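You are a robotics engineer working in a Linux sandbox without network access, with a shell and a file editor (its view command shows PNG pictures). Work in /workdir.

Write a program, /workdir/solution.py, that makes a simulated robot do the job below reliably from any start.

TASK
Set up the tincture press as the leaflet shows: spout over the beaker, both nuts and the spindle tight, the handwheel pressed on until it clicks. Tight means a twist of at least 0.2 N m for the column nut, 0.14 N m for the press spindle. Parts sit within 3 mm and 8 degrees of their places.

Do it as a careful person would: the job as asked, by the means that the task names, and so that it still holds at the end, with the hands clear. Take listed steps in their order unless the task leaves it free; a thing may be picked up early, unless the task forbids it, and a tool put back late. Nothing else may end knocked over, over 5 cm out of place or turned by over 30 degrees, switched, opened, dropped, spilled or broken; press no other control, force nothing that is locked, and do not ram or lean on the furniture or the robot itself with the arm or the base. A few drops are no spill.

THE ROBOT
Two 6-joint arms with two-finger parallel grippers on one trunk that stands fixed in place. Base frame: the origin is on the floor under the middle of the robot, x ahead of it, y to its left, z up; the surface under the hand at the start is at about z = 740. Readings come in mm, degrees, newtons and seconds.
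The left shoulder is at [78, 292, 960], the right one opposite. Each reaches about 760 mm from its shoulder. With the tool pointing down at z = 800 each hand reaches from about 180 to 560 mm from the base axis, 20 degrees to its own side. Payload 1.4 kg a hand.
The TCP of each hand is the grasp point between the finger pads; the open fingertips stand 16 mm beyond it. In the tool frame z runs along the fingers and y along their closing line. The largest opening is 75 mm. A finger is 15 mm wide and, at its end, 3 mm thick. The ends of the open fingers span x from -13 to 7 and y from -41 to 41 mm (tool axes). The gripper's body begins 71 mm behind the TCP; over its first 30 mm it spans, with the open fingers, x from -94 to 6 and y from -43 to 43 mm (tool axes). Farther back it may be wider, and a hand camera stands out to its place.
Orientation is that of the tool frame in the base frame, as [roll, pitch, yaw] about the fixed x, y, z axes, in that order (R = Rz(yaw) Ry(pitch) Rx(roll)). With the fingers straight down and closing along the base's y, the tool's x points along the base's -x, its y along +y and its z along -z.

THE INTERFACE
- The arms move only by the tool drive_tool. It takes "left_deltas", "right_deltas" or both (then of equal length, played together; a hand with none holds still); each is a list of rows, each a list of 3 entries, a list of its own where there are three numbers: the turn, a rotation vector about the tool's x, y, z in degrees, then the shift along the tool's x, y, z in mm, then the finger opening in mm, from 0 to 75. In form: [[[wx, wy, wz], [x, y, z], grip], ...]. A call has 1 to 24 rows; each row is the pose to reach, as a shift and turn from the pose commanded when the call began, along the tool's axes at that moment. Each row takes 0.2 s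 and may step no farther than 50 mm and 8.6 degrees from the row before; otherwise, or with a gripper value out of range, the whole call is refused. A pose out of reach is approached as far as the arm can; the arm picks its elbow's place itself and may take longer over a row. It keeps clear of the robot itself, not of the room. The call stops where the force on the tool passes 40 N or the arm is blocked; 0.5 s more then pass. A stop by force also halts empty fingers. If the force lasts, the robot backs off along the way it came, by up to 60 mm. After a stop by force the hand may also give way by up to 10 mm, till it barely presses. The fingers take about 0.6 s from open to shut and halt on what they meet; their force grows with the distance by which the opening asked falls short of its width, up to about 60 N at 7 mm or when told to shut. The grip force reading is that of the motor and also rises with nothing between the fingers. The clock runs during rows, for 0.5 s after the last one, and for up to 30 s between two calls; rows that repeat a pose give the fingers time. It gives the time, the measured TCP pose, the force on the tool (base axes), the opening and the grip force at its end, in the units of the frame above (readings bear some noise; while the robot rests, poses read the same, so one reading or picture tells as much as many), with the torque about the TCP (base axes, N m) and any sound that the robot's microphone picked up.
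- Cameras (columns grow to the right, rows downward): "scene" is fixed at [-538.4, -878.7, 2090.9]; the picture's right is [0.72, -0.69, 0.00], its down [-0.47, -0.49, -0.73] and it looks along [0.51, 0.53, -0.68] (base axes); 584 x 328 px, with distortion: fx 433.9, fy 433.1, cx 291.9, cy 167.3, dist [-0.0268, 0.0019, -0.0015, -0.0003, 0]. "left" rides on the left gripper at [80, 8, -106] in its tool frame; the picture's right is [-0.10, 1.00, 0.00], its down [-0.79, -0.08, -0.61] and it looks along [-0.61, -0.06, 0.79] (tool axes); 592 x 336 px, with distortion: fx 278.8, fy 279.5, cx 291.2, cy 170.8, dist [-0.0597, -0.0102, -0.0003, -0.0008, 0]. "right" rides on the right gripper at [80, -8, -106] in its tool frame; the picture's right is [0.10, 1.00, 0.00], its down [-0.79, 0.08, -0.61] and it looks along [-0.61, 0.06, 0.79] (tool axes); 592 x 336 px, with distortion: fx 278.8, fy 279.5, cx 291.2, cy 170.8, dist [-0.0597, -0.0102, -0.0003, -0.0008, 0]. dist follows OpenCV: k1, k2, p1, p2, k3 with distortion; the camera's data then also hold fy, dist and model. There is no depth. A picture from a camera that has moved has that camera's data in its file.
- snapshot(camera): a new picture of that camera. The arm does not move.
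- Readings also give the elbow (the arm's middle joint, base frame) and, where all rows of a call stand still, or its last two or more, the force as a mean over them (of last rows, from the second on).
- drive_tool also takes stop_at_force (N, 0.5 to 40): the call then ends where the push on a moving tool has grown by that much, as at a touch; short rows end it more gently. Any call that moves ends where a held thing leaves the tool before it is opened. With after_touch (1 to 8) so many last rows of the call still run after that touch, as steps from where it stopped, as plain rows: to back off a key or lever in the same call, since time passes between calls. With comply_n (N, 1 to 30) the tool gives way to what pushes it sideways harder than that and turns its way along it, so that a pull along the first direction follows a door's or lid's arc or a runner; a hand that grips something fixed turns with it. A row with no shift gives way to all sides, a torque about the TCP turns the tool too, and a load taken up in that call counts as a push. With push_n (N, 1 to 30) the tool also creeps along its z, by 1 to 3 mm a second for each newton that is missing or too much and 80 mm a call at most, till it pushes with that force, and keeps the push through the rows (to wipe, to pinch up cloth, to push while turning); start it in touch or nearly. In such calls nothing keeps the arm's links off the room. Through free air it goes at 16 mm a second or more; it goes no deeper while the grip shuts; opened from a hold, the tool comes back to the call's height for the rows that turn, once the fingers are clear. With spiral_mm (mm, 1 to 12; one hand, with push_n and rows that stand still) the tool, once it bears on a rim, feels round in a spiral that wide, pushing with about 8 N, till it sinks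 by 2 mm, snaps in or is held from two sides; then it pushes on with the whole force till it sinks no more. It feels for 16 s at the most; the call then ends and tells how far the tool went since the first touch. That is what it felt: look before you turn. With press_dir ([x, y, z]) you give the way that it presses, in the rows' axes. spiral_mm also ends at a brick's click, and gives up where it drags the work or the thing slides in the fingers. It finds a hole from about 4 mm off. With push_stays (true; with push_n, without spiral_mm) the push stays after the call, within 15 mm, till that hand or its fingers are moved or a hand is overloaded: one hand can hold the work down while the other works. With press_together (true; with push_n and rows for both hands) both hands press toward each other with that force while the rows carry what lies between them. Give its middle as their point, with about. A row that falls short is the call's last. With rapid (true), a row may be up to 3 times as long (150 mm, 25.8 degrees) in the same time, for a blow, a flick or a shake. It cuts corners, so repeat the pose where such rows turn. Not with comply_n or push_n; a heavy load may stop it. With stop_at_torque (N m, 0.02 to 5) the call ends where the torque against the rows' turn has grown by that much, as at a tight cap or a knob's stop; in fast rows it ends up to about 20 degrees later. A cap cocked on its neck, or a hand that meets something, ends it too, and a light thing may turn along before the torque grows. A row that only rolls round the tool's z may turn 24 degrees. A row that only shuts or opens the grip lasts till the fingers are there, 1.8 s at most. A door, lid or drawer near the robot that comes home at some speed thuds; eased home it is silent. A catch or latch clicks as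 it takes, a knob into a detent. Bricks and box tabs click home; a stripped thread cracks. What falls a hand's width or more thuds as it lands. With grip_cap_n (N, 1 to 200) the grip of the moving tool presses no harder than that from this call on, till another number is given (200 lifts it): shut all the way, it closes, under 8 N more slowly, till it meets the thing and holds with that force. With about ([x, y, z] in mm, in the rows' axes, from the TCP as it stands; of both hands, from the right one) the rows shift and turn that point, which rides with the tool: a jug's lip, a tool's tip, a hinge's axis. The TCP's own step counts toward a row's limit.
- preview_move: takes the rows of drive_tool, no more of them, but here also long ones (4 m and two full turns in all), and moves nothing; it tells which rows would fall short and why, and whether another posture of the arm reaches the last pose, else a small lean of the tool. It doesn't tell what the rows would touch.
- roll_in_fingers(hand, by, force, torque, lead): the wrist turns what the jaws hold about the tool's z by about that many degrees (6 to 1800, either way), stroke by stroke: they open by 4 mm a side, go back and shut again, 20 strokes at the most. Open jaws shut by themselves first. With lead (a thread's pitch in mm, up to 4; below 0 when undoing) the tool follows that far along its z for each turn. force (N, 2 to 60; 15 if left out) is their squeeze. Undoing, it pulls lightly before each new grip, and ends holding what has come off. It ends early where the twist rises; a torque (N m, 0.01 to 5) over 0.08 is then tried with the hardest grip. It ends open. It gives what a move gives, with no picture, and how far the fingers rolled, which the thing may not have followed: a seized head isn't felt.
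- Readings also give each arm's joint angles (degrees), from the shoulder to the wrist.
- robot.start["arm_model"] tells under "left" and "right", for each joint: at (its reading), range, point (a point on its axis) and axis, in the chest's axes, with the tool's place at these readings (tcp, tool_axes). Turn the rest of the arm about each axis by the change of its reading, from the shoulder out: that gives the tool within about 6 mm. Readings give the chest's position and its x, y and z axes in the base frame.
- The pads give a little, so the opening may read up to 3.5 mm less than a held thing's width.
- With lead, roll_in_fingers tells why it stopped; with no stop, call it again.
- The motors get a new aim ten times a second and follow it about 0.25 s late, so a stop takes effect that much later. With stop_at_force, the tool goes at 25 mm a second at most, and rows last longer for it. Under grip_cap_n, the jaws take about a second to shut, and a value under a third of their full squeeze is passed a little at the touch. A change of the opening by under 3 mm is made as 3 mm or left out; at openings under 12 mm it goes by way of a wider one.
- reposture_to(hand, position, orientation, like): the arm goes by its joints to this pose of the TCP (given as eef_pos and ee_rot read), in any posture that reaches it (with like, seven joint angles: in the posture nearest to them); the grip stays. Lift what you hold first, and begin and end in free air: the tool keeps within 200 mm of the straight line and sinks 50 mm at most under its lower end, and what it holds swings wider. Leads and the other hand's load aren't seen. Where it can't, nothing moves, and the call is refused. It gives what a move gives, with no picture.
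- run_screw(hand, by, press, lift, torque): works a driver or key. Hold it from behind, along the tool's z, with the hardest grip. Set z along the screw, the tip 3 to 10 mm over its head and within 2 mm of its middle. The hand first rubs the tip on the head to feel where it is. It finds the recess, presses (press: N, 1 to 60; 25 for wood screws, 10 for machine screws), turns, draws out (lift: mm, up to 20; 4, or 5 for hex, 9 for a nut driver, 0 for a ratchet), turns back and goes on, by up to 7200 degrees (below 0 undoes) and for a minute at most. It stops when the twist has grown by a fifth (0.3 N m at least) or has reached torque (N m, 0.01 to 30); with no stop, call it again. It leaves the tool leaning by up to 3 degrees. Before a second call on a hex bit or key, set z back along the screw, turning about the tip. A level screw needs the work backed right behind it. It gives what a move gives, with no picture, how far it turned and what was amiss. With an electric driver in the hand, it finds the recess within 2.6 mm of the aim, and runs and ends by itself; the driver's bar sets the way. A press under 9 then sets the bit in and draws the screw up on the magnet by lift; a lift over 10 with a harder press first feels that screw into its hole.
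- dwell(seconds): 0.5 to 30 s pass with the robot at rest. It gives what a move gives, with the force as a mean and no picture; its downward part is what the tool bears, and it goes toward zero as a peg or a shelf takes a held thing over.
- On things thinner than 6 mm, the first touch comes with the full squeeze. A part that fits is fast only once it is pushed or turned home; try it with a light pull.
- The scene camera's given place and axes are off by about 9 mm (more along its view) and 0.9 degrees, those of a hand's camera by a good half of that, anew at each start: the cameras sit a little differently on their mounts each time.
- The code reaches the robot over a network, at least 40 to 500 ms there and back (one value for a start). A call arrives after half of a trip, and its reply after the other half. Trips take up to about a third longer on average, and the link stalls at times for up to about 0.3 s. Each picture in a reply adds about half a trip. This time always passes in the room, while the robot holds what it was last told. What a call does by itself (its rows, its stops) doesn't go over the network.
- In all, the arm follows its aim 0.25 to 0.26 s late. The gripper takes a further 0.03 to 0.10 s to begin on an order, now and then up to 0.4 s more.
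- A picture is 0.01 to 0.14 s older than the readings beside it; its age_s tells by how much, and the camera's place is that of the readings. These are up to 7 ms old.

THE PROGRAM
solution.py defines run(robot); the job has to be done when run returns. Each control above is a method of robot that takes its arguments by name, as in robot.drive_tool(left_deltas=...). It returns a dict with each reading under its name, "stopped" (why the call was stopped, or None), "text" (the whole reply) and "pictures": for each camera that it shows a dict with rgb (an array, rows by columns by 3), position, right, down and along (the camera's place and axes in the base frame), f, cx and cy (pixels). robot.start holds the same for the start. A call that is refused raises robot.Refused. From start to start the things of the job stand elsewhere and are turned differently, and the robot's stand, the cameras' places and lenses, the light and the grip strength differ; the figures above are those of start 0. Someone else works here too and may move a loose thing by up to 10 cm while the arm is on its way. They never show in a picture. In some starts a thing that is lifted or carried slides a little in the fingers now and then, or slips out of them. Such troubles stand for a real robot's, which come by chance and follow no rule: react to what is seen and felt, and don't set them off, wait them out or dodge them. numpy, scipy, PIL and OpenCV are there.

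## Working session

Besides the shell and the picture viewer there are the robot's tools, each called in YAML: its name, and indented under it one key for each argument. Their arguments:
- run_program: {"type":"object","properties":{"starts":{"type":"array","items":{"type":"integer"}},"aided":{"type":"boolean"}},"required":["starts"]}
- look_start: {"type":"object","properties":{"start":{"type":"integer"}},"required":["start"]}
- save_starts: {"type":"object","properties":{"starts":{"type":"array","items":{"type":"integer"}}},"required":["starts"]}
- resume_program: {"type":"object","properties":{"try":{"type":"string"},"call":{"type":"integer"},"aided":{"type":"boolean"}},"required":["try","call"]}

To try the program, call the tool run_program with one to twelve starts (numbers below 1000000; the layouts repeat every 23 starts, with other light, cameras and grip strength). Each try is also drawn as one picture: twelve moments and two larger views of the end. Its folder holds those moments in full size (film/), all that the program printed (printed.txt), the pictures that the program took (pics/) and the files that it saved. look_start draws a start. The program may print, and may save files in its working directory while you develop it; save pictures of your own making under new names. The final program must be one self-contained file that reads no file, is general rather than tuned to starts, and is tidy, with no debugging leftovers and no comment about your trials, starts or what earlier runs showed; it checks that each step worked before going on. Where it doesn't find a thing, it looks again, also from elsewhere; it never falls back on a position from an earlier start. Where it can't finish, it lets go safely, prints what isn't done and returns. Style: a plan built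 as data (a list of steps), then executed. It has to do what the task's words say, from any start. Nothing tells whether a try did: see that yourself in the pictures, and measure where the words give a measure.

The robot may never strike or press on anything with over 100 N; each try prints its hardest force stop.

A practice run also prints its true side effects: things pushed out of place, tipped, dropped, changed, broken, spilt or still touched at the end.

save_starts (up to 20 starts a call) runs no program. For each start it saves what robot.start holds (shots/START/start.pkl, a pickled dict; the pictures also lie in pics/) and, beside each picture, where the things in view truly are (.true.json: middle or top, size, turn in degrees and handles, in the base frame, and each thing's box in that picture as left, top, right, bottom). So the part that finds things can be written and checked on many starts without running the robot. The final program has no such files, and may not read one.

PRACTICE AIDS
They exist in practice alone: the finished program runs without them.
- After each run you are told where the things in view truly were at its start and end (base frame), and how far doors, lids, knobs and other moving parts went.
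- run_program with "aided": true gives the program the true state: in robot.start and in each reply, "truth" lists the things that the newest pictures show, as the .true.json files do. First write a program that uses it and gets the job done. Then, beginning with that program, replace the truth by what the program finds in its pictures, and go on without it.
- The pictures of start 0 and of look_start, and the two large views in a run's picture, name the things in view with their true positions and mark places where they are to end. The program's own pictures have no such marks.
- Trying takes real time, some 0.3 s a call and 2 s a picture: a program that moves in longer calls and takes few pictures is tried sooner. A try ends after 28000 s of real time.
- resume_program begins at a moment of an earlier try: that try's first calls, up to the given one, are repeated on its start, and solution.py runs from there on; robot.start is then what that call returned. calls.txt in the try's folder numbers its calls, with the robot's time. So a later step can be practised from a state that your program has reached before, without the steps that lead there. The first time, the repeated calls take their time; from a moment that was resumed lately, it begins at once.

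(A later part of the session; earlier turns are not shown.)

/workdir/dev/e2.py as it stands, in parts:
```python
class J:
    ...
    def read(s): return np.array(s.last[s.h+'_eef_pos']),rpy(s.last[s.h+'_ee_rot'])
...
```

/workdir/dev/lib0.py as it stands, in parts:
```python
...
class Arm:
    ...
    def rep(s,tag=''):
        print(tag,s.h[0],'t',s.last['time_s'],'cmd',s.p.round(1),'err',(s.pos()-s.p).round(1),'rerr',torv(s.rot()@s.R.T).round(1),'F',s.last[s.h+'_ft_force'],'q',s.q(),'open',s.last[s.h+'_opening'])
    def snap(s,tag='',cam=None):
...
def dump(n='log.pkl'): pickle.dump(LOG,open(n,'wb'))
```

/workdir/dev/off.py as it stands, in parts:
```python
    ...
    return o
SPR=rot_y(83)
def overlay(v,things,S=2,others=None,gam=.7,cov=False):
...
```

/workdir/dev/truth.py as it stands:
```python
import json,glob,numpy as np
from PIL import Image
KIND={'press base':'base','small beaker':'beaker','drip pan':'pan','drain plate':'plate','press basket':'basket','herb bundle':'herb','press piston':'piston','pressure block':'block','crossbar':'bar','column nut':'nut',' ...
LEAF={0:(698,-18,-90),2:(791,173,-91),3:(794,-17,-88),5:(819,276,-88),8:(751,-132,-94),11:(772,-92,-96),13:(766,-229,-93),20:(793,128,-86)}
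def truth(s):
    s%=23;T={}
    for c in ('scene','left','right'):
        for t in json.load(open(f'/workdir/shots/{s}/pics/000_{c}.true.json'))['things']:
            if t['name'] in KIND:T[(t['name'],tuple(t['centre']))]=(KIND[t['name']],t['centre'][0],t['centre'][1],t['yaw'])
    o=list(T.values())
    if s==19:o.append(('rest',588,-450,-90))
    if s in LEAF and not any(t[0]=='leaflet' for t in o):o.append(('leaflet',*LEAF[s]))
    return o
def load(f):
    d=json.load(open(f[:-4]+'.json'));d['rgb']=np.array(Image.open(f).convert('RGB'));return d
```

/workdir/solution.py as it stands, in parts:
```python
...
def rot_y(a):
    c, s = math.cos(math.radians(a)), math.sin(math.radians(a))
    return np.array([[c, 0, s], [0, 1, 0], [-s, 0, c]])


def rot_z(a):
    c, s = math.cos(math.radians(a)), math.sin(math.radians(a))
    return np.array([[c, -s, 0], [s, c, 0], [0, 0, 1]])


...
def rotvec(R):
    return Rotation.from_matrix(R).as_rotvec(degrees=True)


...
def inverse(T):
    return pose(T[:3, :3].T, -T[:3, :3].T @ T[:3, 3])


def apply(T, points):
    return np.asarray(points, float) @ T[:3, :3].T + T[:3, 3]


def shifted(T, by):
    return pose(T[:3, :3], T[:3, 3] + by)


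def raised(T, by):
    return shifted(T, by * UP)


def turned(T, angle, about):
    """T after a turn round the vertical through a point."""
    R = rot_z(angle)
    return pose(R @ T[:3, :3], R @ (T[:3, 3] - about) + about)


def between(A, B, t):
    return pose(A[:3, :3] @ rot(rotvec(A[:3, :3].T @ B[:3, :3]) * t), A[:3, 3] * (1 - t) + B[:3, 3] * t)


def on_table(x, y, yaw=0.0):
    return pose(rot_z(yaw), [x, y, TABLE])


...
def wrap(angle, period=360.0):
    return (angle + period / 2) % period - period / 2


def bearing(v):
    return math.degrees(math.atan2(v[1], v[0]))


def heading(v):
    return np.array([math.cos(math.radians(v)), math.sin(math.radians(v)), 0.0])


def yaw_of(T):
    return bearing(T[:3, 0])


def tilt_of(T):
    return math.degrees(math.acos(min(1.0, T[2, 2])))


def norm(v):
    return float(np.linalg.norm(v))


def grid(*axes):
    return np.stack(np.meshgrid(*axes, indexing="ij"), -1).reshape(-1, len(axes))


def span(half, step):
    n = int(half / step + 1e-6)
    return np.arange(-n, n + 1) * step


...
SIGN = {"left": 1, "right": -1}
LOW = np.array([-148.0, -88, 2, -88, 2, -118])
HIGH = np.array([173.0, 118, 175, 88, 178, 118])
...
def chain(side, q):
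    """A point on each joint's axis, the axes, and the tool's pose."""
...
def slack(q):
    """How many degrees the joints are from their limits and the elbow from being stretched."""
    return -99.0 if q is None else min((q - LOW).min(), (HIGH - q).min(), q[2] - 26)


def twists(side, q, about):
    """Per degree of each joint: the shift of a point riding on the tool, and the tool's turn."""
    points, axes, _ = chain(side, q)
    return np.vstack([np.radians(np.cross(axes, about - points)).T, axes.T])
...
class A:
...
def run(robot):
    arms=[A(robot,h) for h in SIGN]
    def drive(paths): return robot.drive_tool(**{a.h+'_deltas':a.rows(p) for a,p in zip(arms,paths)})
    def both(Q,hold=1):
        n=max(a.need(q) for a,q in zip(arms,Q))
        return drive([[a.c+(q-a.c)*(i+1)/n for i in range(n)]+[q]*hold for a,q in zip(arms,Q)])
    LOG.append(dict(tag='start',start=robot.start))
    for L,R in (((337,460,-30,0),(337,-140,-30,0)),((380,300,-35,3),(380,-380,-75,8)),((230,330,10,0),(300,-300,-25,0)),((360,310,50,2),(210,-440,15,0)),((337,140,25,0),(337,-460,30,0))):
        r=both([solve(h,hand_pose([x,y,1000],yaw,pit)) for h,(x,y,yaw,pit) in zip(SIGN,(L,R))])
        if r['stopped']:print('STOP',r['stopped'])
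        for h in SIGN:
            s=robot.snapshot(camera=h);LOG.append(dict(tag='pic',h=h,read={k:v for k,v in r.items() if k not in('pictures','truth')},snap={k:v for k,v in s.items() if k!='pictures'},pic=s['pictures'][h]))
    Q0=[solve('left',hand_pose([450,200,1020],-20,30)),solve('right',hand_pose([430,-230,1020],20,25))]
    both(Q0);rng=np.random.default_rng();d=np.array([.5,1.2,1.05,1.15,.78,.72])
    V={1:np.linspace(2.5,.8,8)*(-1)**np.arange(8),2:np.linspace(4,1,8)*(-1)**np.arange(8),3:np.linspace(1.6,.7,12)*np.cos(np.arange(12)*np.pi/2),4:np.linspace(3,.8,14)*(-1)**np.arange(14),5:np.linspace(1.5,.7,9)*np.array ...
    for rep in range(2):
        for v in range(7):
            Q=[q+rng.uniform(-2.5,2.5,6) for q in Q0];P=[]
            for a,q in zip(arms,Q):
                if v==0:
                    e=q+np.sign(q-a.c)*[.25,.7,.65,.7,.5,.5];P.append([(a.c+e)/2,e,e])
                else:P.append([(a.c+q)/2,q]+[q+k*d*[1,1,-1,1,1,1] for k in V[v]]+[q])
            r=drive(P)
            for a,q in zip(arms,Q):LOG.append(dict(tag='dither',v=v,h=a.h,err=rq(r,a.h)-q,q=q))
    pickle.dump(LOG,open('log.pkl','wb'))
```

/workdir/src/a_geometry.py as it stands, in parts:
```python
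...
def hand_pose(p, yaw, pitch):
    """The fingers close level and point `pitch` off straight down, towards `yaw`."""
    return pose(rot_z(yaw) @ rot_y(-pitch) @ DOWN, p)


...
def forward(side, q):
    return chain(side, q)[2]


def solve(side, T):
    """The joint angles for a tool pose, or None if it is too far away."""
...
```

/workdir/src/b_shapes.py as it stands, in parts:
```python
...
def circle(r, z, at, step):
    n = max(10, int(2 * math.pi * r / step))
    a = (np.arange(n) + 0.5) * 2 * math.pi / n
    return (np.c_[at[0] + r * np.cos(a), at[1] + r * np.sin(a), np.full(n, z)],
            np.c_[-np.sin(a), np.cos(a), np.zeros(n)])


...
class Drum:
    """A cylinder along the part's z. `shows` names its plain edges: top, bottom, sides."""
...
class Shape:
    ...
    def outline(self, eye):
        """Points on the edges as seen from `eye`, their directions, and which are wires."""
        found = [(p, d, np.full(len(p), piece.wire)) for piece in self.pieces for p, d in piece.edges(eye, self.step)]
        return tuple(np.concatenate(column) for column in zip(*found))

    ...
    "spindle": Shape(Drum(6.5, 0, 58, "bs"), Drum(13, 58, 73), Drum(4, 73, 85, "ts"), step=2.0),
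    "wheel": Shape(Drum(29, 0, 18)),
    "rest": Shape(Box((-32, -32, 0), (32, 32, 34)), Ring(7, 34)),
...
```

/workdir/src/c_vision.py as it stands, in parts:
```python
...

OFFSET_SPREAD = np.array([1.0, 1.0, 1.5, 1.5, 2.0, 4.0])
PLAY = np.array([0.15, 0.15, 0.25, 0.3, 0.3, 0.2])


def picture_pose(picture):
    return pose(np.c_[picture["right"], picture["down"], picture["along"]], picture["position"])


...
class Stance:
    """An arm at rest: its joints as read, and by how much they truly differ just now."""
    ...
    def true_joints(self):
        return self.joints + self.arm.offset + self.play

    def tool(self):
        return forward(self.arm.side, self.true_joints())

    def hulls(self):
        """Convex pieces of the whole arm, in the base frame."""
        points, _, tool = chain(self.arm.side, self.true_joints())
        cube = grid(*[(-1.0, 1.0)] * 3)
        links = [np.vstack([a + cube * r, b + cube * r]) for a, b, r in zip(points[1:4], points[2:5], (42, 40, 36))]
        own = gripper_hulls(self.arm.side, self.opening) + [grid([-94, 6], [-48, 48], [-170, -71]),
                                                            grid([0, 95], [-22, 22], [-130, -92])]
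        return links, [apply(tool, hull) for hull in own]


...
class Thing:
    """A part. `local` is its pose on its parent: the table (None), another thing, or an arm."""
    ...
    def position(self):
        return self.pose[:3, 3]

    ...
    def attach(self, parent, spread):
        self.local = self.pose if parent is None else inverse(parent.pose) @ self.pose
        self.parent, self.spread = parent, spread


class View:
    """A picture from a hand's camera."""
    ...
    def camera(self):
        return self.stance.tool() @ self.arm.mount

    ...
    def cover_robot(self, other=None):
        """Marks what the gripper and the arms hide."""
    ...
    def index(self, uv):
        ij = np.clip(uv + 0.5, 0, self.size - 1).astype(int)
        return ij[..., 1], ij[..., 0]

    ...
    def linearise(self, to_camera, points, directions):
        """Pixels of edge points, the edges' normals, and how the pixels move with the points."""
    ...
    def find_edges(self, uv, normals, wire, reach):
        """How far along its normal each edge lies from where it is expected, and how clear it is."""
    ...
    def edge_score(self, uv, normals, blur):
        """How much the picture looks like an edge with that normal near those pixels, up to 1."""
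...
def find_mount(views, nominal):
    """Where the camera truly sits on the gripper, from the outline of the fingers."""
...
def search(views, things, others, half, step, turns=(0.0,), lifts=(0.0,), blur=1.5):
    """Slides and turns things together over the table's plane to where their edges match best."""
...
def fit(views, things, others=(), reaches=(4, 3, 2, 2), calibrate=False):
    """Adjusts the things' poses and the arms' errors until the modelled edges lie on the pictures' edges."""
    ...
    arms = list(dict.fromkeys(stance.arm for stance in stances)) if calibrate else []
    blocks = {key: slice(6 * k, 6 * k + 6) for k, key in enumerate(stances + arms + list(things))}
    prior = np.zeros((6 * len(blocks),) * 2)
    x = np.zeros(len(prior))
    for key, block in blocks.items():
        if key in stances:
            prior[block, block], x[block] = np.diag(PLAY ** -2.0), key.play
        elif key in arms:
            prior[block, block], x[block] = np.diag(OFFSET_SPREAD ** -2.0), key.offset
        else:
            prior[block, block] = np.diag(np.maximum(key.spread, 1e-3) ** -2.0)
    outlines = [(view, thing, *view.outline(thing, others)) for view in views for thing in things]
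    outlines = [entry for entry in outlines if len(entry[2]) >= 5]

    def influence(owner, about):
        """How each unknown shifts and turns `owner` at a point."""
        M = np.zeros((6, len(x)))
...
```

View /workdir/tmp/a.png

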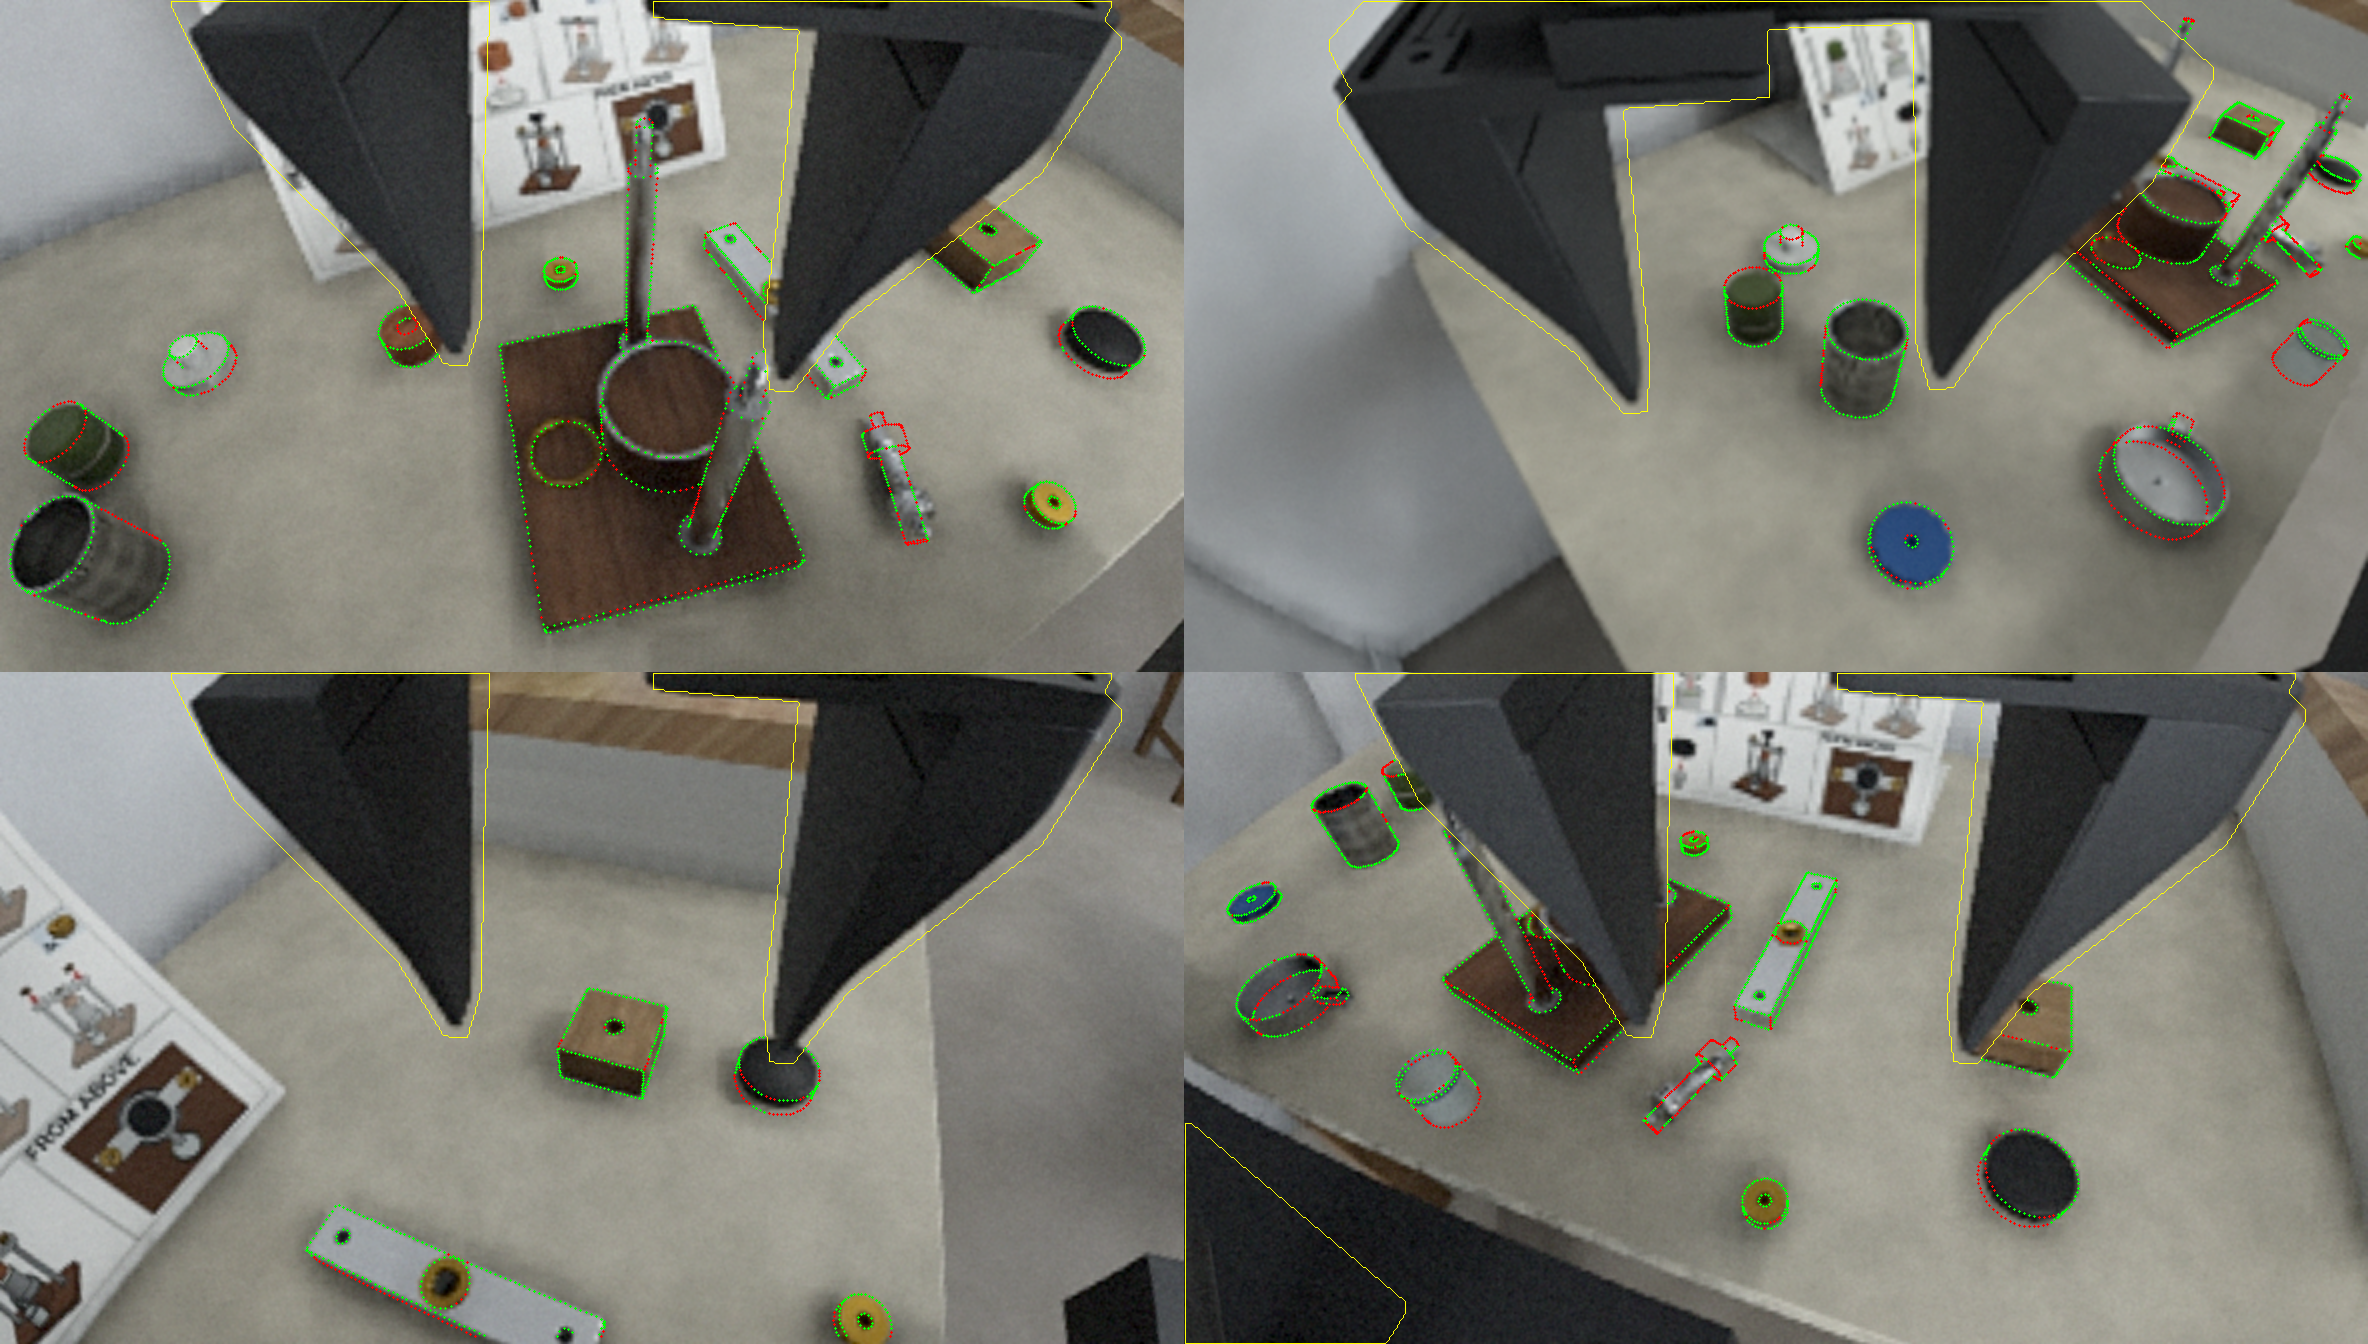

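```bash
cd /workdir && sed -i 's/SPR=rot_y(83)/SPR=rot_y(-83)/' dev/off.py && cat > tmp/t.py <<'E'
exec(open('dev/off.py').read())
from scipy.optimize import minimize
R=pickle.load(open('tmp/cal.pkl','rb'))
O=np.array([o for s,(a,_) in R.items() for h,(o,m) in a.items() if not(s==7 and h=='left')])
print(np.sqrt((O**2).mean(0)));w,U=np.linalg.eigh(O.T@O/len(O));print(np.sqrt(w));print(U.T);print(O.mean(0))
for r,z,p in ((300,1000,0),(400,900,0),(400,760,0),(450,760,0),(500,760,20),(450,900,20),(650,760,45),(480,1000,25)):
    q=solve('left',hand_pose([60+r,300,z],0,p));d=np.array([forward('left',q+o)[:3,3]-forward('left',q)[:3,3] for o in O]);print(r,z,p,q.round(0),d.mean(0),d.std(0))
E
python tmp/t.py
```

```text
[0.75 1.38 1.72 2.2  1.65 2.59]
[0.2  0.35 0.44 1.6  2.47 3.27]
[[-0.81  0.4   0.24 -0.04  0.35 -0.04]
 [ 0.24  0.16  0.79  0.52 -0.12 -0.02]
 [ 0.35  0.79  0.02 -0.48 -0.17  0.03]
 [-0.39 -0.03  0.02 -0.01 -0.84  0.38]
 [-0.1   0.23 -0.32  0.35 -0.32 -0.78]
 [-0.06 -0.37  0.46 -0.61 -0.16 -0.5 ]]
[-0.23  0.06 -0.56  0.6  -0.15 -0.2 ]
300 1000 0 [-0. 16. 82. 82. 90.  0.] [-0.33  0.93  2.29] [2.86 1.9  1.52]
400 900 0 [-0. 41. 67. 72. 90.  0.] [-0.02  1.34  2.21] [3.66 2.1  2.27]
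400 760 0 [-0. 51. 83. 46. 90.  0.] [0.86 1.34 1.9 ] [4.11 2.11 2.97]
450 760 0 [-0. 63. 59. 58. 90.  0.] [0.4  1.55 2.06] [5.1  2.46 3.6 ]
500 760 20 [-0. 54. 76. 29. 90.  0.] [0.67 1.75 1.82] [4.37 2.89 5.76]
450 900 20 [-0. 32. 81. 47. 90.  0.] [0.15 1.54 2.08] [3.25 2.44 4.02]
650 760 45 [-0. 72. 50. 13. 90.  0.] [0.25 2.36 1.73] [4.7  4.46 9.79]
480 1000 25 [-0. 36. 54. 65. 90.  0.] [-0.79  1.66  1.99] [3.49 2.68 4.99]
```

```bash
cd /workdir && python - <<'E'
s=open('src/c_vision.py').read()
s=s.replace('''OFFSET_SPREAD = np.array([1.0, 1.0, 1.5, 1.5, 2.0, 4.0])
PLAY = np.array([0.15, 0.15, 0.25, 0.3, 0.3, 0.2])
''','''PLAY = np.array([0.2, 0.15, 0.2, 0.25, 0.35, 0.2])


def offset_prior(side):
    """The joints' true angles differ from the readings in ways that turn the hand more than they shift it."""
    q = np.array([0.0, 16, 82, 82, 90, 0])
    J = twists(side, q, forward(side, q)[:3, 3]) / np.array([2.5, 2.5, 2.5, 2, 1.7, 3])[:, None]
    return J.T @ J
''')
s=s.replace("np.diag(OFFSET_SPREAD ** -2.0), key.offset","offset_prior(key.side), key.offset")
s=s.replace("(42, 40, 36)","(56, 44, 36)")
open('src/c_vision.py','w').write(s)
s=open('src/b_shapes.py').read()
s=s.replace('Shape(Drum(29, 0, 18))','Shape(Drum(29, 6, 18), Drum(12, 0, 6, ""))')
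open('src/b_shapes.py','w').write(s)
E
cat > src/d_arms.py <<'E'


# ---------------------------------------------------------------- the arms

STICTION = np.array([0.5, 1.2, 1.05, 1.15, 0.78, 0.72])
DRAG = np.array([0.25, 0.7, 0.65, 0.7, 0.5, 0.5])
SAG = np.array([0.0, 0.05, 0.27, 0.0, 0.0, 0.0])
ROWS = 24


class Setback(Exception):
    """A step did not turn out as meant."""


def read_joints(reply, side):
    R = Rotation.from_euler("xyz", reply[side + "_ee_rot"], degrees=True).as_matrix()
    q = solve(side, pose(R, reply[side + "_eef_pos"]))
    return np.delete(reply[side + "_joint angles"], 2) if q is None else q


def row_length(A, B, shift, turn):
    return max(norm(A[:3, 3] - B[:3, 3]) / shift, norm(rotvec(A[:3, :3].T @ B[:3, :3])) / turn)


class Arm:
    """One arm. Poses given to it are true ones; it allows for its joints' offsets and friction."""

    def __init__(self, robot, side):
        self.robot, self.side = robot, side
        self.offset = np.zeros(6)
        self.stance = Stance(self, read_joints(robot.start, side), robot.start[side + "_opening"])
        self.aim, self.grip = self.stance.joints, 75.0
        self.nominal = self.mount = inverse(self.stance.tool()) @ picture_pose(robot.start["pictures"][side])
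        self.other = self.held = self.reply = None

    @property
    def pose(self):
        return self.stance.tool()

    @property
    def joints(self):
        return self.stance.joints

    def take_in(self, reply):
        joints = read_joints(reply, self.side)
        kept = math.exp(-norm(joints - self.joints) / 40)
        self.stance = Stance(self, joints, reply[self.side + "_opening"], self.stance.play * kept)
        self.reply = reply

    def joints_for(self, T):
        q = solve(self.side, T)
        if slack(q) < -8:
            raise Setback("a pose is out of reach")
        return q - self.offset - self.stance.play

    def regain(self, q):
        """Gives the arm a known aim, as at the start or after a stop."""
        T = forward(self.side, q)
        self.take_in(self.robot.reposture_to(
            hand=self.side, position=T[:3, 3].tolist(),
            orientation=Rotation.from_matrix(T[:3, :3]).as_euler("xyz", degrees=True).tolist()))
        self.aim = q

    def pace(self, waypoints, shift=45.0, turn=8.0):
        """Joint angles row by row along waypoints, easing in and out."""
        fine = np.vstack([waypoints[:1]] + [np.linspace(a, b, 2 + int(np.abs(b - a).max() / 3))[1:]
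                                            for a, b in zip(waypoints, waypoints[1:])])
        poses = [forward(self.side, q) for q in fine]
        covered = np.cumsum([0] + [row_length(a, b, shift, turn) + 1e-6 for a, b in zip(poses, poses[1:])])
        steps = np.ones(math.ceil(covered[-1]) + (covered[-1] > 2))
        if covered[-1] > 2:
            steps[[0, -1]] = 0.5
        marks = np.cumsum(steps) / steps.sum() * covered[-1]
        return list(np.array([np.interp(marks, covered, column) for column in fine.T]).T)

    def line(self, poses, shift=45.0, turn=8.0, start=None):
        """Rows that take the tool along straight lines through the poses."""
        start = self.pose if start is None else start
        waypoints = [self.joints_for(start)]
        for A, B in zip([start] + poses, poses):
            n = 1 + int(row_length(A, B, 15, 4))
            waypoints += [self.joints_for(between(A, B, (k + 1) / n)) for k in range(n)]
        return self.pace(np.array(waypoints), shift, turn)

    def led(self, rows):
        """Rows whose aims lead each moving joint by its friction."""
        rates = np.diff([self.joints] + rows, axis=0)
        return [q + SAG + DRAG * np.clip(rate / 0.15, -1, 1) for q, rate in zip(rows, rates)]

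    @staticmethod
    def shaken(q, size=1.5, rows=9):
        """Rows that shake the joints less and less, so that friction holds none of them off its aim."""
        swings = np.linspace(size, 0.7, rows) * np.resize([1, 1, -1, -1], rows)
        return [q + SAG + k * STICTION * [1, 1, -1, 1, 1, 1] for k in swings] + [q + SAG]

    def run(self, rows, grips=None, **options):
        """Plays rows of joint angles, with an opening for each or one for all."""
        return drive({self: (rows, grips)}, **options)

    def rest(self, rows=2, grip=None):
        self.run([self.aim] * rows, grip)

    def look(self):
        picture = self.robot.snapshot(camera=self.side)["pictures"][self.side]
        self.stance.joints = solve(self.side, picture_pose(picture) @ inverse(self.nominal))
        view = View(picture, self.stance)
        view.cover_robot(self.other.stance)
        return view


def drive(moves, **options):
    """Plays rows for one arm or both. Returns the sounds heard."""
    limits = (145, 25) if options.get("rapid") else (49, 8.5)
    plans = {}
    for arm, (rows, grips) in moves.items():
        grips = np.broadcast_to(arm.grip if grips is None else grips, len(rows))
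        plan, last = [], arm.aim
        for q, grip in zip(rows, grips):
            q = np.clip(q, LOW + 0.3, HIGH - 0.3)
            n = max(1, math.ceil(row_length(forward(arm.side, last), forward(arm.side, q), *limits)))
            n += n > 1
            plan += [(last + (q - last) * (k + 1) / n, float(np.clip(grip, 0, 75))) for k in range(n)]
            last = q
        plans[arm] = plan
    count = max(map(len, plans.values()))
    text = ""
    for first in range(0, count, ROWS):
        deltas = {}
        for arm, plan in plans.items():
            part = (plan + plan[-1:] * (count - len(plan)))[first:first + ROWS]
            back = inverse(forward(arm.side, arm.aim))
            steps = [(back @ forward(arm.side, q), grip) for q, grip in part]
            deltas[arm.side + "_deltas"] = [[rotvec(D[:3, :3]).tolist(), D[:3, 3].tolist(), grip] for D, grip in steps]
            arm.aim, arm.grip = part[-1]
        reply = arm.robot.drive_tool(**deltas, **options)
        text += reply["text"]
        for arm in plans:
            arm.take_in(reply)
        if reply["stopped"]:
            for arm in plans:
                arm.aim = arm.joints
            raise Setback(reply["stopped"])
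    return text
E
cat > dev/exp.py <<'E'


import pickle,traceback
np.set_printoptions(precision=1,suppress=True,linewidth=200)
KIND={'press base':'base','small beaker':'beaker','drip pan':'pan','drain plate':'plate','press basket':'basket','herb bundle':'herb','press piston':'piston','pressure block':'block','crossbar':'bar','column nut':'nut','press spindle':'spindle','handwheel':'wheel','screw rest':'rest'}
OUT=open('notes.txt','w')
def note(*a): print(*a,file=OUT,flush=True)
class Spy:
    def __init__(s,r): s.r=r;s.start=r.start;s.Refused=r.Refused;s.n=0;s.truth={};s.t=0;s.see(r.start)
    def see(s,rep):
        tr=rep.get('truth') or []
        if isinstance(tr,dict):tr=tr.get('things',[])
        s.last=[t for t in tr if t['name'] in KIND] or getattr(s,'last',[])
        for t in tr:
            if t['name'] in KIND:s.truth[(t['name'],tuple(t['centre'][:2]))]=t
    def __getattr__(s,name):
        def f(**k):
            rep=getattr(s.r,name)(**k);s.n+=1;s.see(rep);s.t=rep.get('time_s',s.t)
            extra=[l for l in rep['text'].split('\n') if l and not l.startswith(('left','right','time_s','chest'))]
            if extra and name!='snapshot':note('  #',s.n,name,' | '.join(extra)[:400])
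            return rep
        return f
def true_things(tr):
    o=[]
    for t in tr:
        k=KIND[t['name']];x,y,z=t['centre'];yaw=t['yaw'];T=on_table(x,y,yaw)
        if k=='pan':T=T@pose(p=[0,11.6,0])
        if k=='spindle':T=pose(rot_z(yaw)@rot_y(-83),[x,y,751])@pose(p=[0,0,-42.5])
        o.append(Thing(k,T,spread=(.4,.4,0,0,0,.4)))
    return o
def align(V,things):
    for a in {v.arm for v in V}:
        q0=np.array([0.,16,82,82,90,0]);B=np.linalg.inv(twists(a.side,q0,forward(a.side,q0)[:3,3]))
        G=grid([0],span(3,3),[0],span(4.5,.9),span(3.6,.9),span(9,1))@B.T;sc=np.zeros(len(G))
        for v in V:
            d=[(t.pose,*v.outline(t,things)) for t in things if v.arm is a]
            if not sum(len(x[1]) for x in d):continue
            P=np.vstack([apply(x[0],x[1]) for x in d]);D=np.vstack([x[2]@x[0][:3,:3].T for x in d]);k=1+len(P)//80;P=P[::k];D=D[::k];uv,n,m=v.linearise(inverse(v.camera()),P,D)
            pts,ax,_=chain(a.side,v.stance.true_joints());Jp=-np.radians(np.cross(ax[None],P[:,None]-pts[None]));Ju=np.einsum('nji,nik->njk',Jp,m)
            sc+=k*v.edge_score(uv+np.einsum('sj,njk->snk',G,Ju),n,2.5).sum(1)
        a.offset=a.offset+G[sc.argmax()]
def overlay(v,things,S=2,gam=.7):
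    im=cv2.resize((255*(v.rgb/255.)**gam).astype(np.uint8),None,fx=S,fy=S,interpolation=cv2.INTER_CUBIC)
    for t in things:
        P,D,w=v.outline(t,W.things)
        if not len(P):continue
        T=t.pose;uv,n,m=v.linearise(inverse(v.camera()),apply(T,P),D@T[:3,:3].T);d,c=v.find_edges(uv,n,w,2)
        for p,ok in zip(uv,(c>.2)&(np.abs(d)<1.2)):cv2.circle(im,tuple(((p+.5)*S-.5).round().astype(int).tolist()),1,(0,255,0) if ok else (255,0,0),-1)
    return im[::-1,::-1]
class W: things=[];k=0
def keep(tag,views,things):
    for v in views:
        W.k+=1;cv2.imwrite(f'o{W.k:03d}_{tag}_{v.arm.side[0]}.jpg',overlay(v,things)[...,::-1])
    owner=lambda t:None if t.parent is None else getattr(t.parent,'side',None) or W.things.index(t.parent)
    pickle.dump(dict(tag=tag,n=W.r.n,views=[(v.arm.side,cv2.imencode('.png',v.rgb)[1]) for v in views],arms={a.side:(a.offset,a.mount,a.stance.joints,a.stance.play,a.stance.opening,a.aim,a.grip) for a in W.arms},things=[(t.kind,t.local,owner(t),t.spread) for t in W.things],truth=W.r.last),open(f's{W.k:03d}_{tag}.pkl','wb'))
def setup(robot):
    W.r=r=Spy(robot);L,R=W.arms=[Arm(r,h) for h in SIGN];L.other,R.other=R,L;V=[]
    for a in W.arms:
        p=a.pose[:3,3];p[2]=max(p[2],995);a.regain(solve(a.side,hand_pose(p,0,8 if p[2]<1010 else 15)))
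    for pair in (((337,460,-30,0),(337,-140,-30,0)),((380,300,-35,3),(380,-380,-60,8)),((260,330,10,0),(280,-340,0,0)),((337,140,25,0),(337,-460,30,0))):
        drive({a:(a.pace(np.array([a.aim,q]))+[q],None) for a,(x,y,yaw,pit) in zip(W.arms,pair) for q in [solve(a.side,hand_pose([x,y,1000],yaw,pit))]})
        V+=[L.look(),R.look()]
    for a in W.arms:a.mount=find_mount([v for v in V if v.arm is a],a.nominal)
    for i,v in enumerate(V):v.cover_robot(V[i^1].stance)
    W.things=true_things(r.truth.values());align(V,W.things);fit(V,W.things,W.things,(6,5,4,3),True);fit(V,W.things,W.things,(3,2,2),True)
    note('offsets',L.offset,R.offset);keep('survey',V[:1],W.things)
    return L,R
def restore(robot,path):
    d=pickle.load(open(path,'rb'));W.r=r=Spy(robot);r.n=d['n'];W.k=int(path.split('/')[-1][1:4]);W.arms=[]
    for h in SIGN:
        a=Arm.__new__(Arm);a.robot=r;a.side=h;a.offset,a.mount,j,play,op,a.aim,a.grip=d['arms'][h];a.stance=Stance(a,j,op,play);a.held=None;W.arms.append(a)
        s=SIGN[h];al=np.array([-.6095,-.0597*s,.7905]);rt=np.array([-.0975*s,.9952,0]);al/=norm(al);rt-=al*(al@rt);rt/=norm(rt);a.nominal=pose(np.c_[rt,np.cross(al,rt),al],[79.5,7.4*s,-106.2])
    L,R=W.arms;L.other,R.other=R,L;W.things=[Thing(k,l,None,sp) for k,l,o,sp in d['things']]
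    for t,x in zip(W.things,d['things']):
        t.parent=None if x[2] is None else W.things[x[2]] if isinstance(x[2],int) else L if x[2]=='left' else R
    return L,R
def get(k,i=0): return [t for t in W.things if t.kind==k][i]
def st(a,tag,T=None):
    note(tag,'#',W.r.n,'t',W.r.t,a.side[0],'at',a.pose[:3,3],'' if T is None else f'err {a.pose[:3,3]-T[:3,3]}','defl',a.aim-a.joints,'F',a.reply[a.side+'_ft_force'],a.reply[a.side+'_torque'],'open',a.stance.opening,a.reply[a.side+'_grasp_force'])
def jump(a,*poses,grip=None,hold=1):
    r=a.led(a.pace(np.array([a.joints]+[a.joints_for(T) for T in poses])));a.run(r+r[-1:]*hold,grip)
def glide(a,*poses,grip=None,shake=False,speed=20,hold=1,**k):
    r=a.line(list(poses),speed);l=a.led(r);return a.run(l+(a.shaken(r[-1]) if shake else l[-1:]*hold),grip,**k)
def see(tag,arms,things,half=6,lifts=(0,),**k):
    V=[a.look() for a in arms]
    for t in things:
        if half and not hasattr(t.parent,'side') and not isinstance(t.parent,Thing):
            t.local=search(V,[t],W.things,half,half/6,lifts=lifts,**k)@t.local
    fit(V,things,W.things,(5,4,3,2,2));keep(tag,V,things)
    note('see',tag,'#',W.r.n,'k',W.k,*[f'{t.kind} {t.position} y{yaw_of(t.pose):.1f} t{tilt_of(t.pose):.1f} s{t.support:.2f}' for t in things],'| truth',*[f"{KIND[x['name']]} {x['centre']} y{x['yaw']} t{x['tilt']}" for x in W.r.last if KIND[x['name']] in [t.kind for t in things]])
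    return V
def grab(a,t,at,yaw,pitch,width,lift=60,cap=200):
    G=lambda:hand_pose(apply(t.pose,at),yaw,pitch)
    t.spread=(6,6,0,0,0,6);jump(a,raised(G(),70),grip=min(75,width+22));see('hover',[a],[t],10)
    glide(a,G(),shake=True);st(a,'down',G());see('around',[a],[t],4)
    a.run([a.aim]*5,0,grip_cap_n=cap);st(a,'shut');t.attach(a,(2,2,1.5,2,2,3))
    if lift:
        glide(a,raised(a.pose,lift));see('held',[a],[t],0);note('  in hand',t.local[:3,3]);st(a,'lifted')
def guard(f):
    def run(robot):
        try:f(robot)
        except Exception:note(traceback.format_exc());print('EXC')
    return run
E
cat > dev/x1.py <<'E'
@guard
def run(robot):
    L,R=setup(robot);base=get('base');park={L:hand_pose([300,400,1000],0,10),R:hand_pose([280,-400,1000],0,10)}
    if base.position[1]<-200:
        Q0=[solve('left',hand_pose([450,200,1020],-20,30)),solve('right',hand_pose([430,-300,1030],20,25))];drive({a:(a.pace(np.array([a.aim,q])),None) for a,q in zip(W.arms,Q0)})
        rng=np.random.default_rng();alt=lambda a,b,n:np.linspace(a,b,n)*(-1)**np.arange(n)
        V={1:alt(2.4,.8,8),2:alt(1.6,.7,8),3:np.linspace(1.6,.7,12)*np.cos(np.arange(12)*np.pi/2),4:np.linspace(1.5,.7,9)*np.resize([1,1,-1,-1],9),5:alt(2,1,4)}
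        for v in range(6):
            E=[]
            for rep in range(4):
                Q=[q+rng.uniform(-2.5,2.5,6) for q in Q0]
                drive({a:(a.led([(a.joints+q)/2,q])+([q+SAG+k*STICTION*[1,1,-1,1,1,1] for k in V[v]]+[q+SAG] if v else a.led([(a.joints+q)/2,q])[-1:]),None) for a,q in zip(W.arms,Q)})
                E+=[np.r_[a.joints-q,forward(a.side,a.joints)[:3,3]-forward(a.side,q)[:3,3]] for a,q in zip(W.arms,Q)]
            note('dither',v,np.mean(E,0).round(2).tolist(),np.std(E,0).round(2).tolist())
        for k,at,yaw,w in (('wheel',[0,0,17],-25,58),('block',[0,0,18],35,44),('spindle',[0,0,65],-49,26)):
            t=get(k);home=t.pose.copy()
            if k=='spindle':yaw=wrap(bearing(t.pose[:3,2]));at=[5,0,65]
            jump(R,park[R]);grab(R,t,at,yaw,15,w,cap=30);G=home@inverse(t.local)
            jump(R,park[R],hand_pose([370,-130,1020],65,95));jump(L,hand_pose([400,20,1075],-85,45));see('under',[L,R],[t],0)
            jump(L,hand_pose([390,30,1020],-85,60));see('under',[L],[t],0)
            jump(L,hand_pose([400,200,1050],-60,40));jump(R,park[R],raised(G,50));glide(R,raised(G,-2));R.rest(4,min(75,w+20));t.attach(None,t.spread);glide(R,raised(G,70))
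    else:
        jump(L,park[L]);jump(R,park[R])
        T=hand_pose([430,-20+330,755],0,20);T[:3,3]=[520,330,755];jump(L,raised(T,80),grip=0);glide(L,raised(T,8),shake=True);st(L,'above',T)
        for d in (0,-5,-10,-20,-30,-15,0):
            q=L.joints_for(raised(T,d));L.run([q]+L.shaken(q));st(L,f'press {d}',T)
        glide(L,raised(T,120));jump(L,park[L],grip=75)
        base.spread=(6,6,0,0,0,6);a=L;c=apply(base.pose,[-72,22,150]);note('column',c)
        G=hand_pose(c,-35,40);jump(a,raised(shifted(G,-40*heading(-35)),60),grip=50);see('col',[a],[base],5)
        G=hand_pose(apply(base.pose,[-72,22,150]),-35,40);glide(a,G,shake=True);a.rest(5,0);st(a,'shut',G);see('col',[a],[base],5)
        def follow(tag,T,**k):
            rel=inverse(a.pose)@base.pose;glide(a,T,speed=8,hold=2,**k);st(a,tag,T);P=a.pose@rel;base.local=on_table(*P[:2,3],yaw_of(P));base.spread=(6,6,3,3,3,6);see(tag,[a],[base],12,turns=span(15,1.5))
        follow('pull',shifted(G,[-40,0,0]));follow('pull',shifted(G,[-80,0,0]));G=shifted(G,[-80,0,0])
        for ang in (20,40,15):follow('turn',turned(G,ang,G[:3,3]))
        G=turned(G,15,G[:3,3]);follow('side',shifted(G,[0,50,0]));G=shifted(G,[0,50,0])
        for z in (10,20,30):follow('lift',raised(G,z))
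        follow('down',G);a.rest(4,50);glide(a,raised(shifted(a.pose,-40*heading(-20)),70));jump(a,park[a]);see('end',[a],[base],12)
E
cat > mk.sh <<'E'
cat src/[a-d]_*.py dev/exp.py dev/$1.py > solution.py; python -m py_compile solution.py
E
sh mk.sh x1
```

```text
(no output)
```

run_program:
  starts: [6,17]
  aided: true

```text
start 6: the program ran to its end; ended at 159 s after 83 calls; force stops 1, the hardest at 40 N; side effects: none; picture: runs/011_start6/film.png
truly, at the start (base frame, mm): press base middle [456.0, -224.0, 842.0], turned -92.0 degrees; small beaker middle [319.0, -277.0, 760.0], turned 102.0 degrees; drip pan middle [288.0, -17.0, 751.0], turned -2.0 degrees; drain plate middle [390.0, -24.0, 745.0], turned 71.0 degrees; press basket middle [311.0, -125.0, 775.0], turned -125.0 degrees; herb bundle middle [431.0, 301.0, 764.0], turned -116.0 degrees; press piston middle [484.0, 94.0, 755.0], turned 105.0 degrees; pressure block middle [230.0, -182.0, 752.0], turned 180.0 degrees; crossbar middle [643.0, -544.0, 751.0], turned 157.0 degrees; column nut middle [589.0, -201.0, 747.0], turned -50.0 degrees; column nut middle [581.0, -285.0, 747.0], turned 37.0 degrees; press spindle middle [288.0, -357.0, 751.0], turned -139.0 degrees; handwheel middle [334.0, -458.0, 749.0], turned 54.0 degrees; screw rest middle [438.0, -550.0, 757.0], turned -90.0 degrees
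truly, at the end (base frame, mm): press base middle [456.0, -224.0, 842.0], turned -92.0 degrees; small beaker middle [319.0, -277.0, 760.0], turned 102.0 degrees; drip pan middle [288.0, -17.0, 751.0], turned -2.0 degrees; drain plate middle [390.0, -24.0, 745.0], turned 71.0 degrees; press basket middle [311.0, -125.0, 775.0], turned -125.0 degrees; herb bundle middle [431.0, 301.0, 764.0], turned -116.0 degrees; press piston middle [484.0, 94.0, 755.0], turned 105.0 degrees; pressure block middle [230.0, -182.0, 752.0], turned 180.0 degrees; crossbar middle [643.0, -544.0, 751.0], turned 157.0 degrees; column nut middle [589.0, -201.0, 747.0], turned -50.0 degrees; column nut middle [581.0, -285.0, 747.0], turned 37.0 degrees; press spindle middle [289.0, -357.0, 751.0], turned -139.0 degrees; handwheel middle [328.0, -446.0, 749.0], turned 53.0 degrees; screw rest middle [438.0, -550.0, 757.0], turned -90.0 degrees
EXC

start 17: the program ran to its end; ended at 91 s after 56 calls; force stops 0; side effects: none; picture: runs/011_start17/film.png
truly, at the start (base frame, mm): press base middle [601.0, 33.0, 842.0], turned -84.0 degrees; small beaker middle [439.0, -299.0, 760.0], turned 7.0 degrees; drip pan middle [657.0, 314.0, 751.0], turned 86.0 degrees; drain plate middle [387.0, -55.0, 745.0], turned -34.0 degrees; press basket middle [550.0, 402.0, 775.0], turned 166.0 degrees; herb bundle middle [418.0, 235.0, 764.0], turned 155.0 degrees; press piston middle [382.0, 334.0, 755.0], turned 11.0 degrees; pressure block middle [482.0, 312.0, 752.0], turned 116.0 degrees; crossbar middle [565.0, -146.0, 751.0], turned -15.0 degrees; column nut middle [673.0, -318.0, 747.0], turned 100.0 degrees; column nut middle [341.0, -253.0, 747.0], turned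 -154.0 degrees; press spindle middle [454.0, -228.0, 751.0], turned -171.0 degrees; handwheel middle [362.0, -185.0, 749.0], turned 101.0 degrees; cleaning cloth middle [533.0, -692.0, 921.0], its own corners [[463.0, -614.0, 913.0], [459.0, -624.0, 919.0], [444.0, -632.0, 922.0], [468.0, -613.0, 929.0]], 27% lying open; screw rest middle [538.0, -300.0, 757.0], turned -90.0 degrees
truly, at the end (base frame, mm): press base middle [530.0, 78.0, 842.0], turned -58.0 degrees; small beaker middle [439.0, -299.0, 760.0], turned 7.0 degrees; drip pan middle [657.0, 314.0, 751.0], turned 86.0 degrees; drain plate middle [387.0, -55.0, 745.0], turned -34.0 degrees; press basket middle [550.0, 402.0, 775.0], turned 166.0 degrees; herb bundle middle [418.0, 235.0, 764.0], turned 155.0 degrees; press piston middle [382.0, 334.0, 755.0], turned 11.0 degrees; pressure block middle [482.0, 312.0, 752.0], turned 116.0 degrees; crossbar middle [565.0, -146.0, 751.0], turned -15.0 degrees; column nut middle [673.0, -318.0, 747.0], turned 100.0 degrees; column nut middle [341.0, -253.0, 747.0], turned -154.0 degrees; press spindle middle [454.0, -228.0, 751.0], turned -171.0 degrees; handwheel middle [362.0, -185.0, 749.0], turned 101.0 degrees; screw rest middle [538.0, -300.0, 757.0], turned -90.0 degrees; cleaning cloth middle [533.0, -692.0, 921.0], its own corners [[463.0, -614.0, 913.0], [459.0, -624.0, 919.0], [444.0, -632.0, 922.0], [468.0, -613.0, 929.0]], 27% lying open
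```

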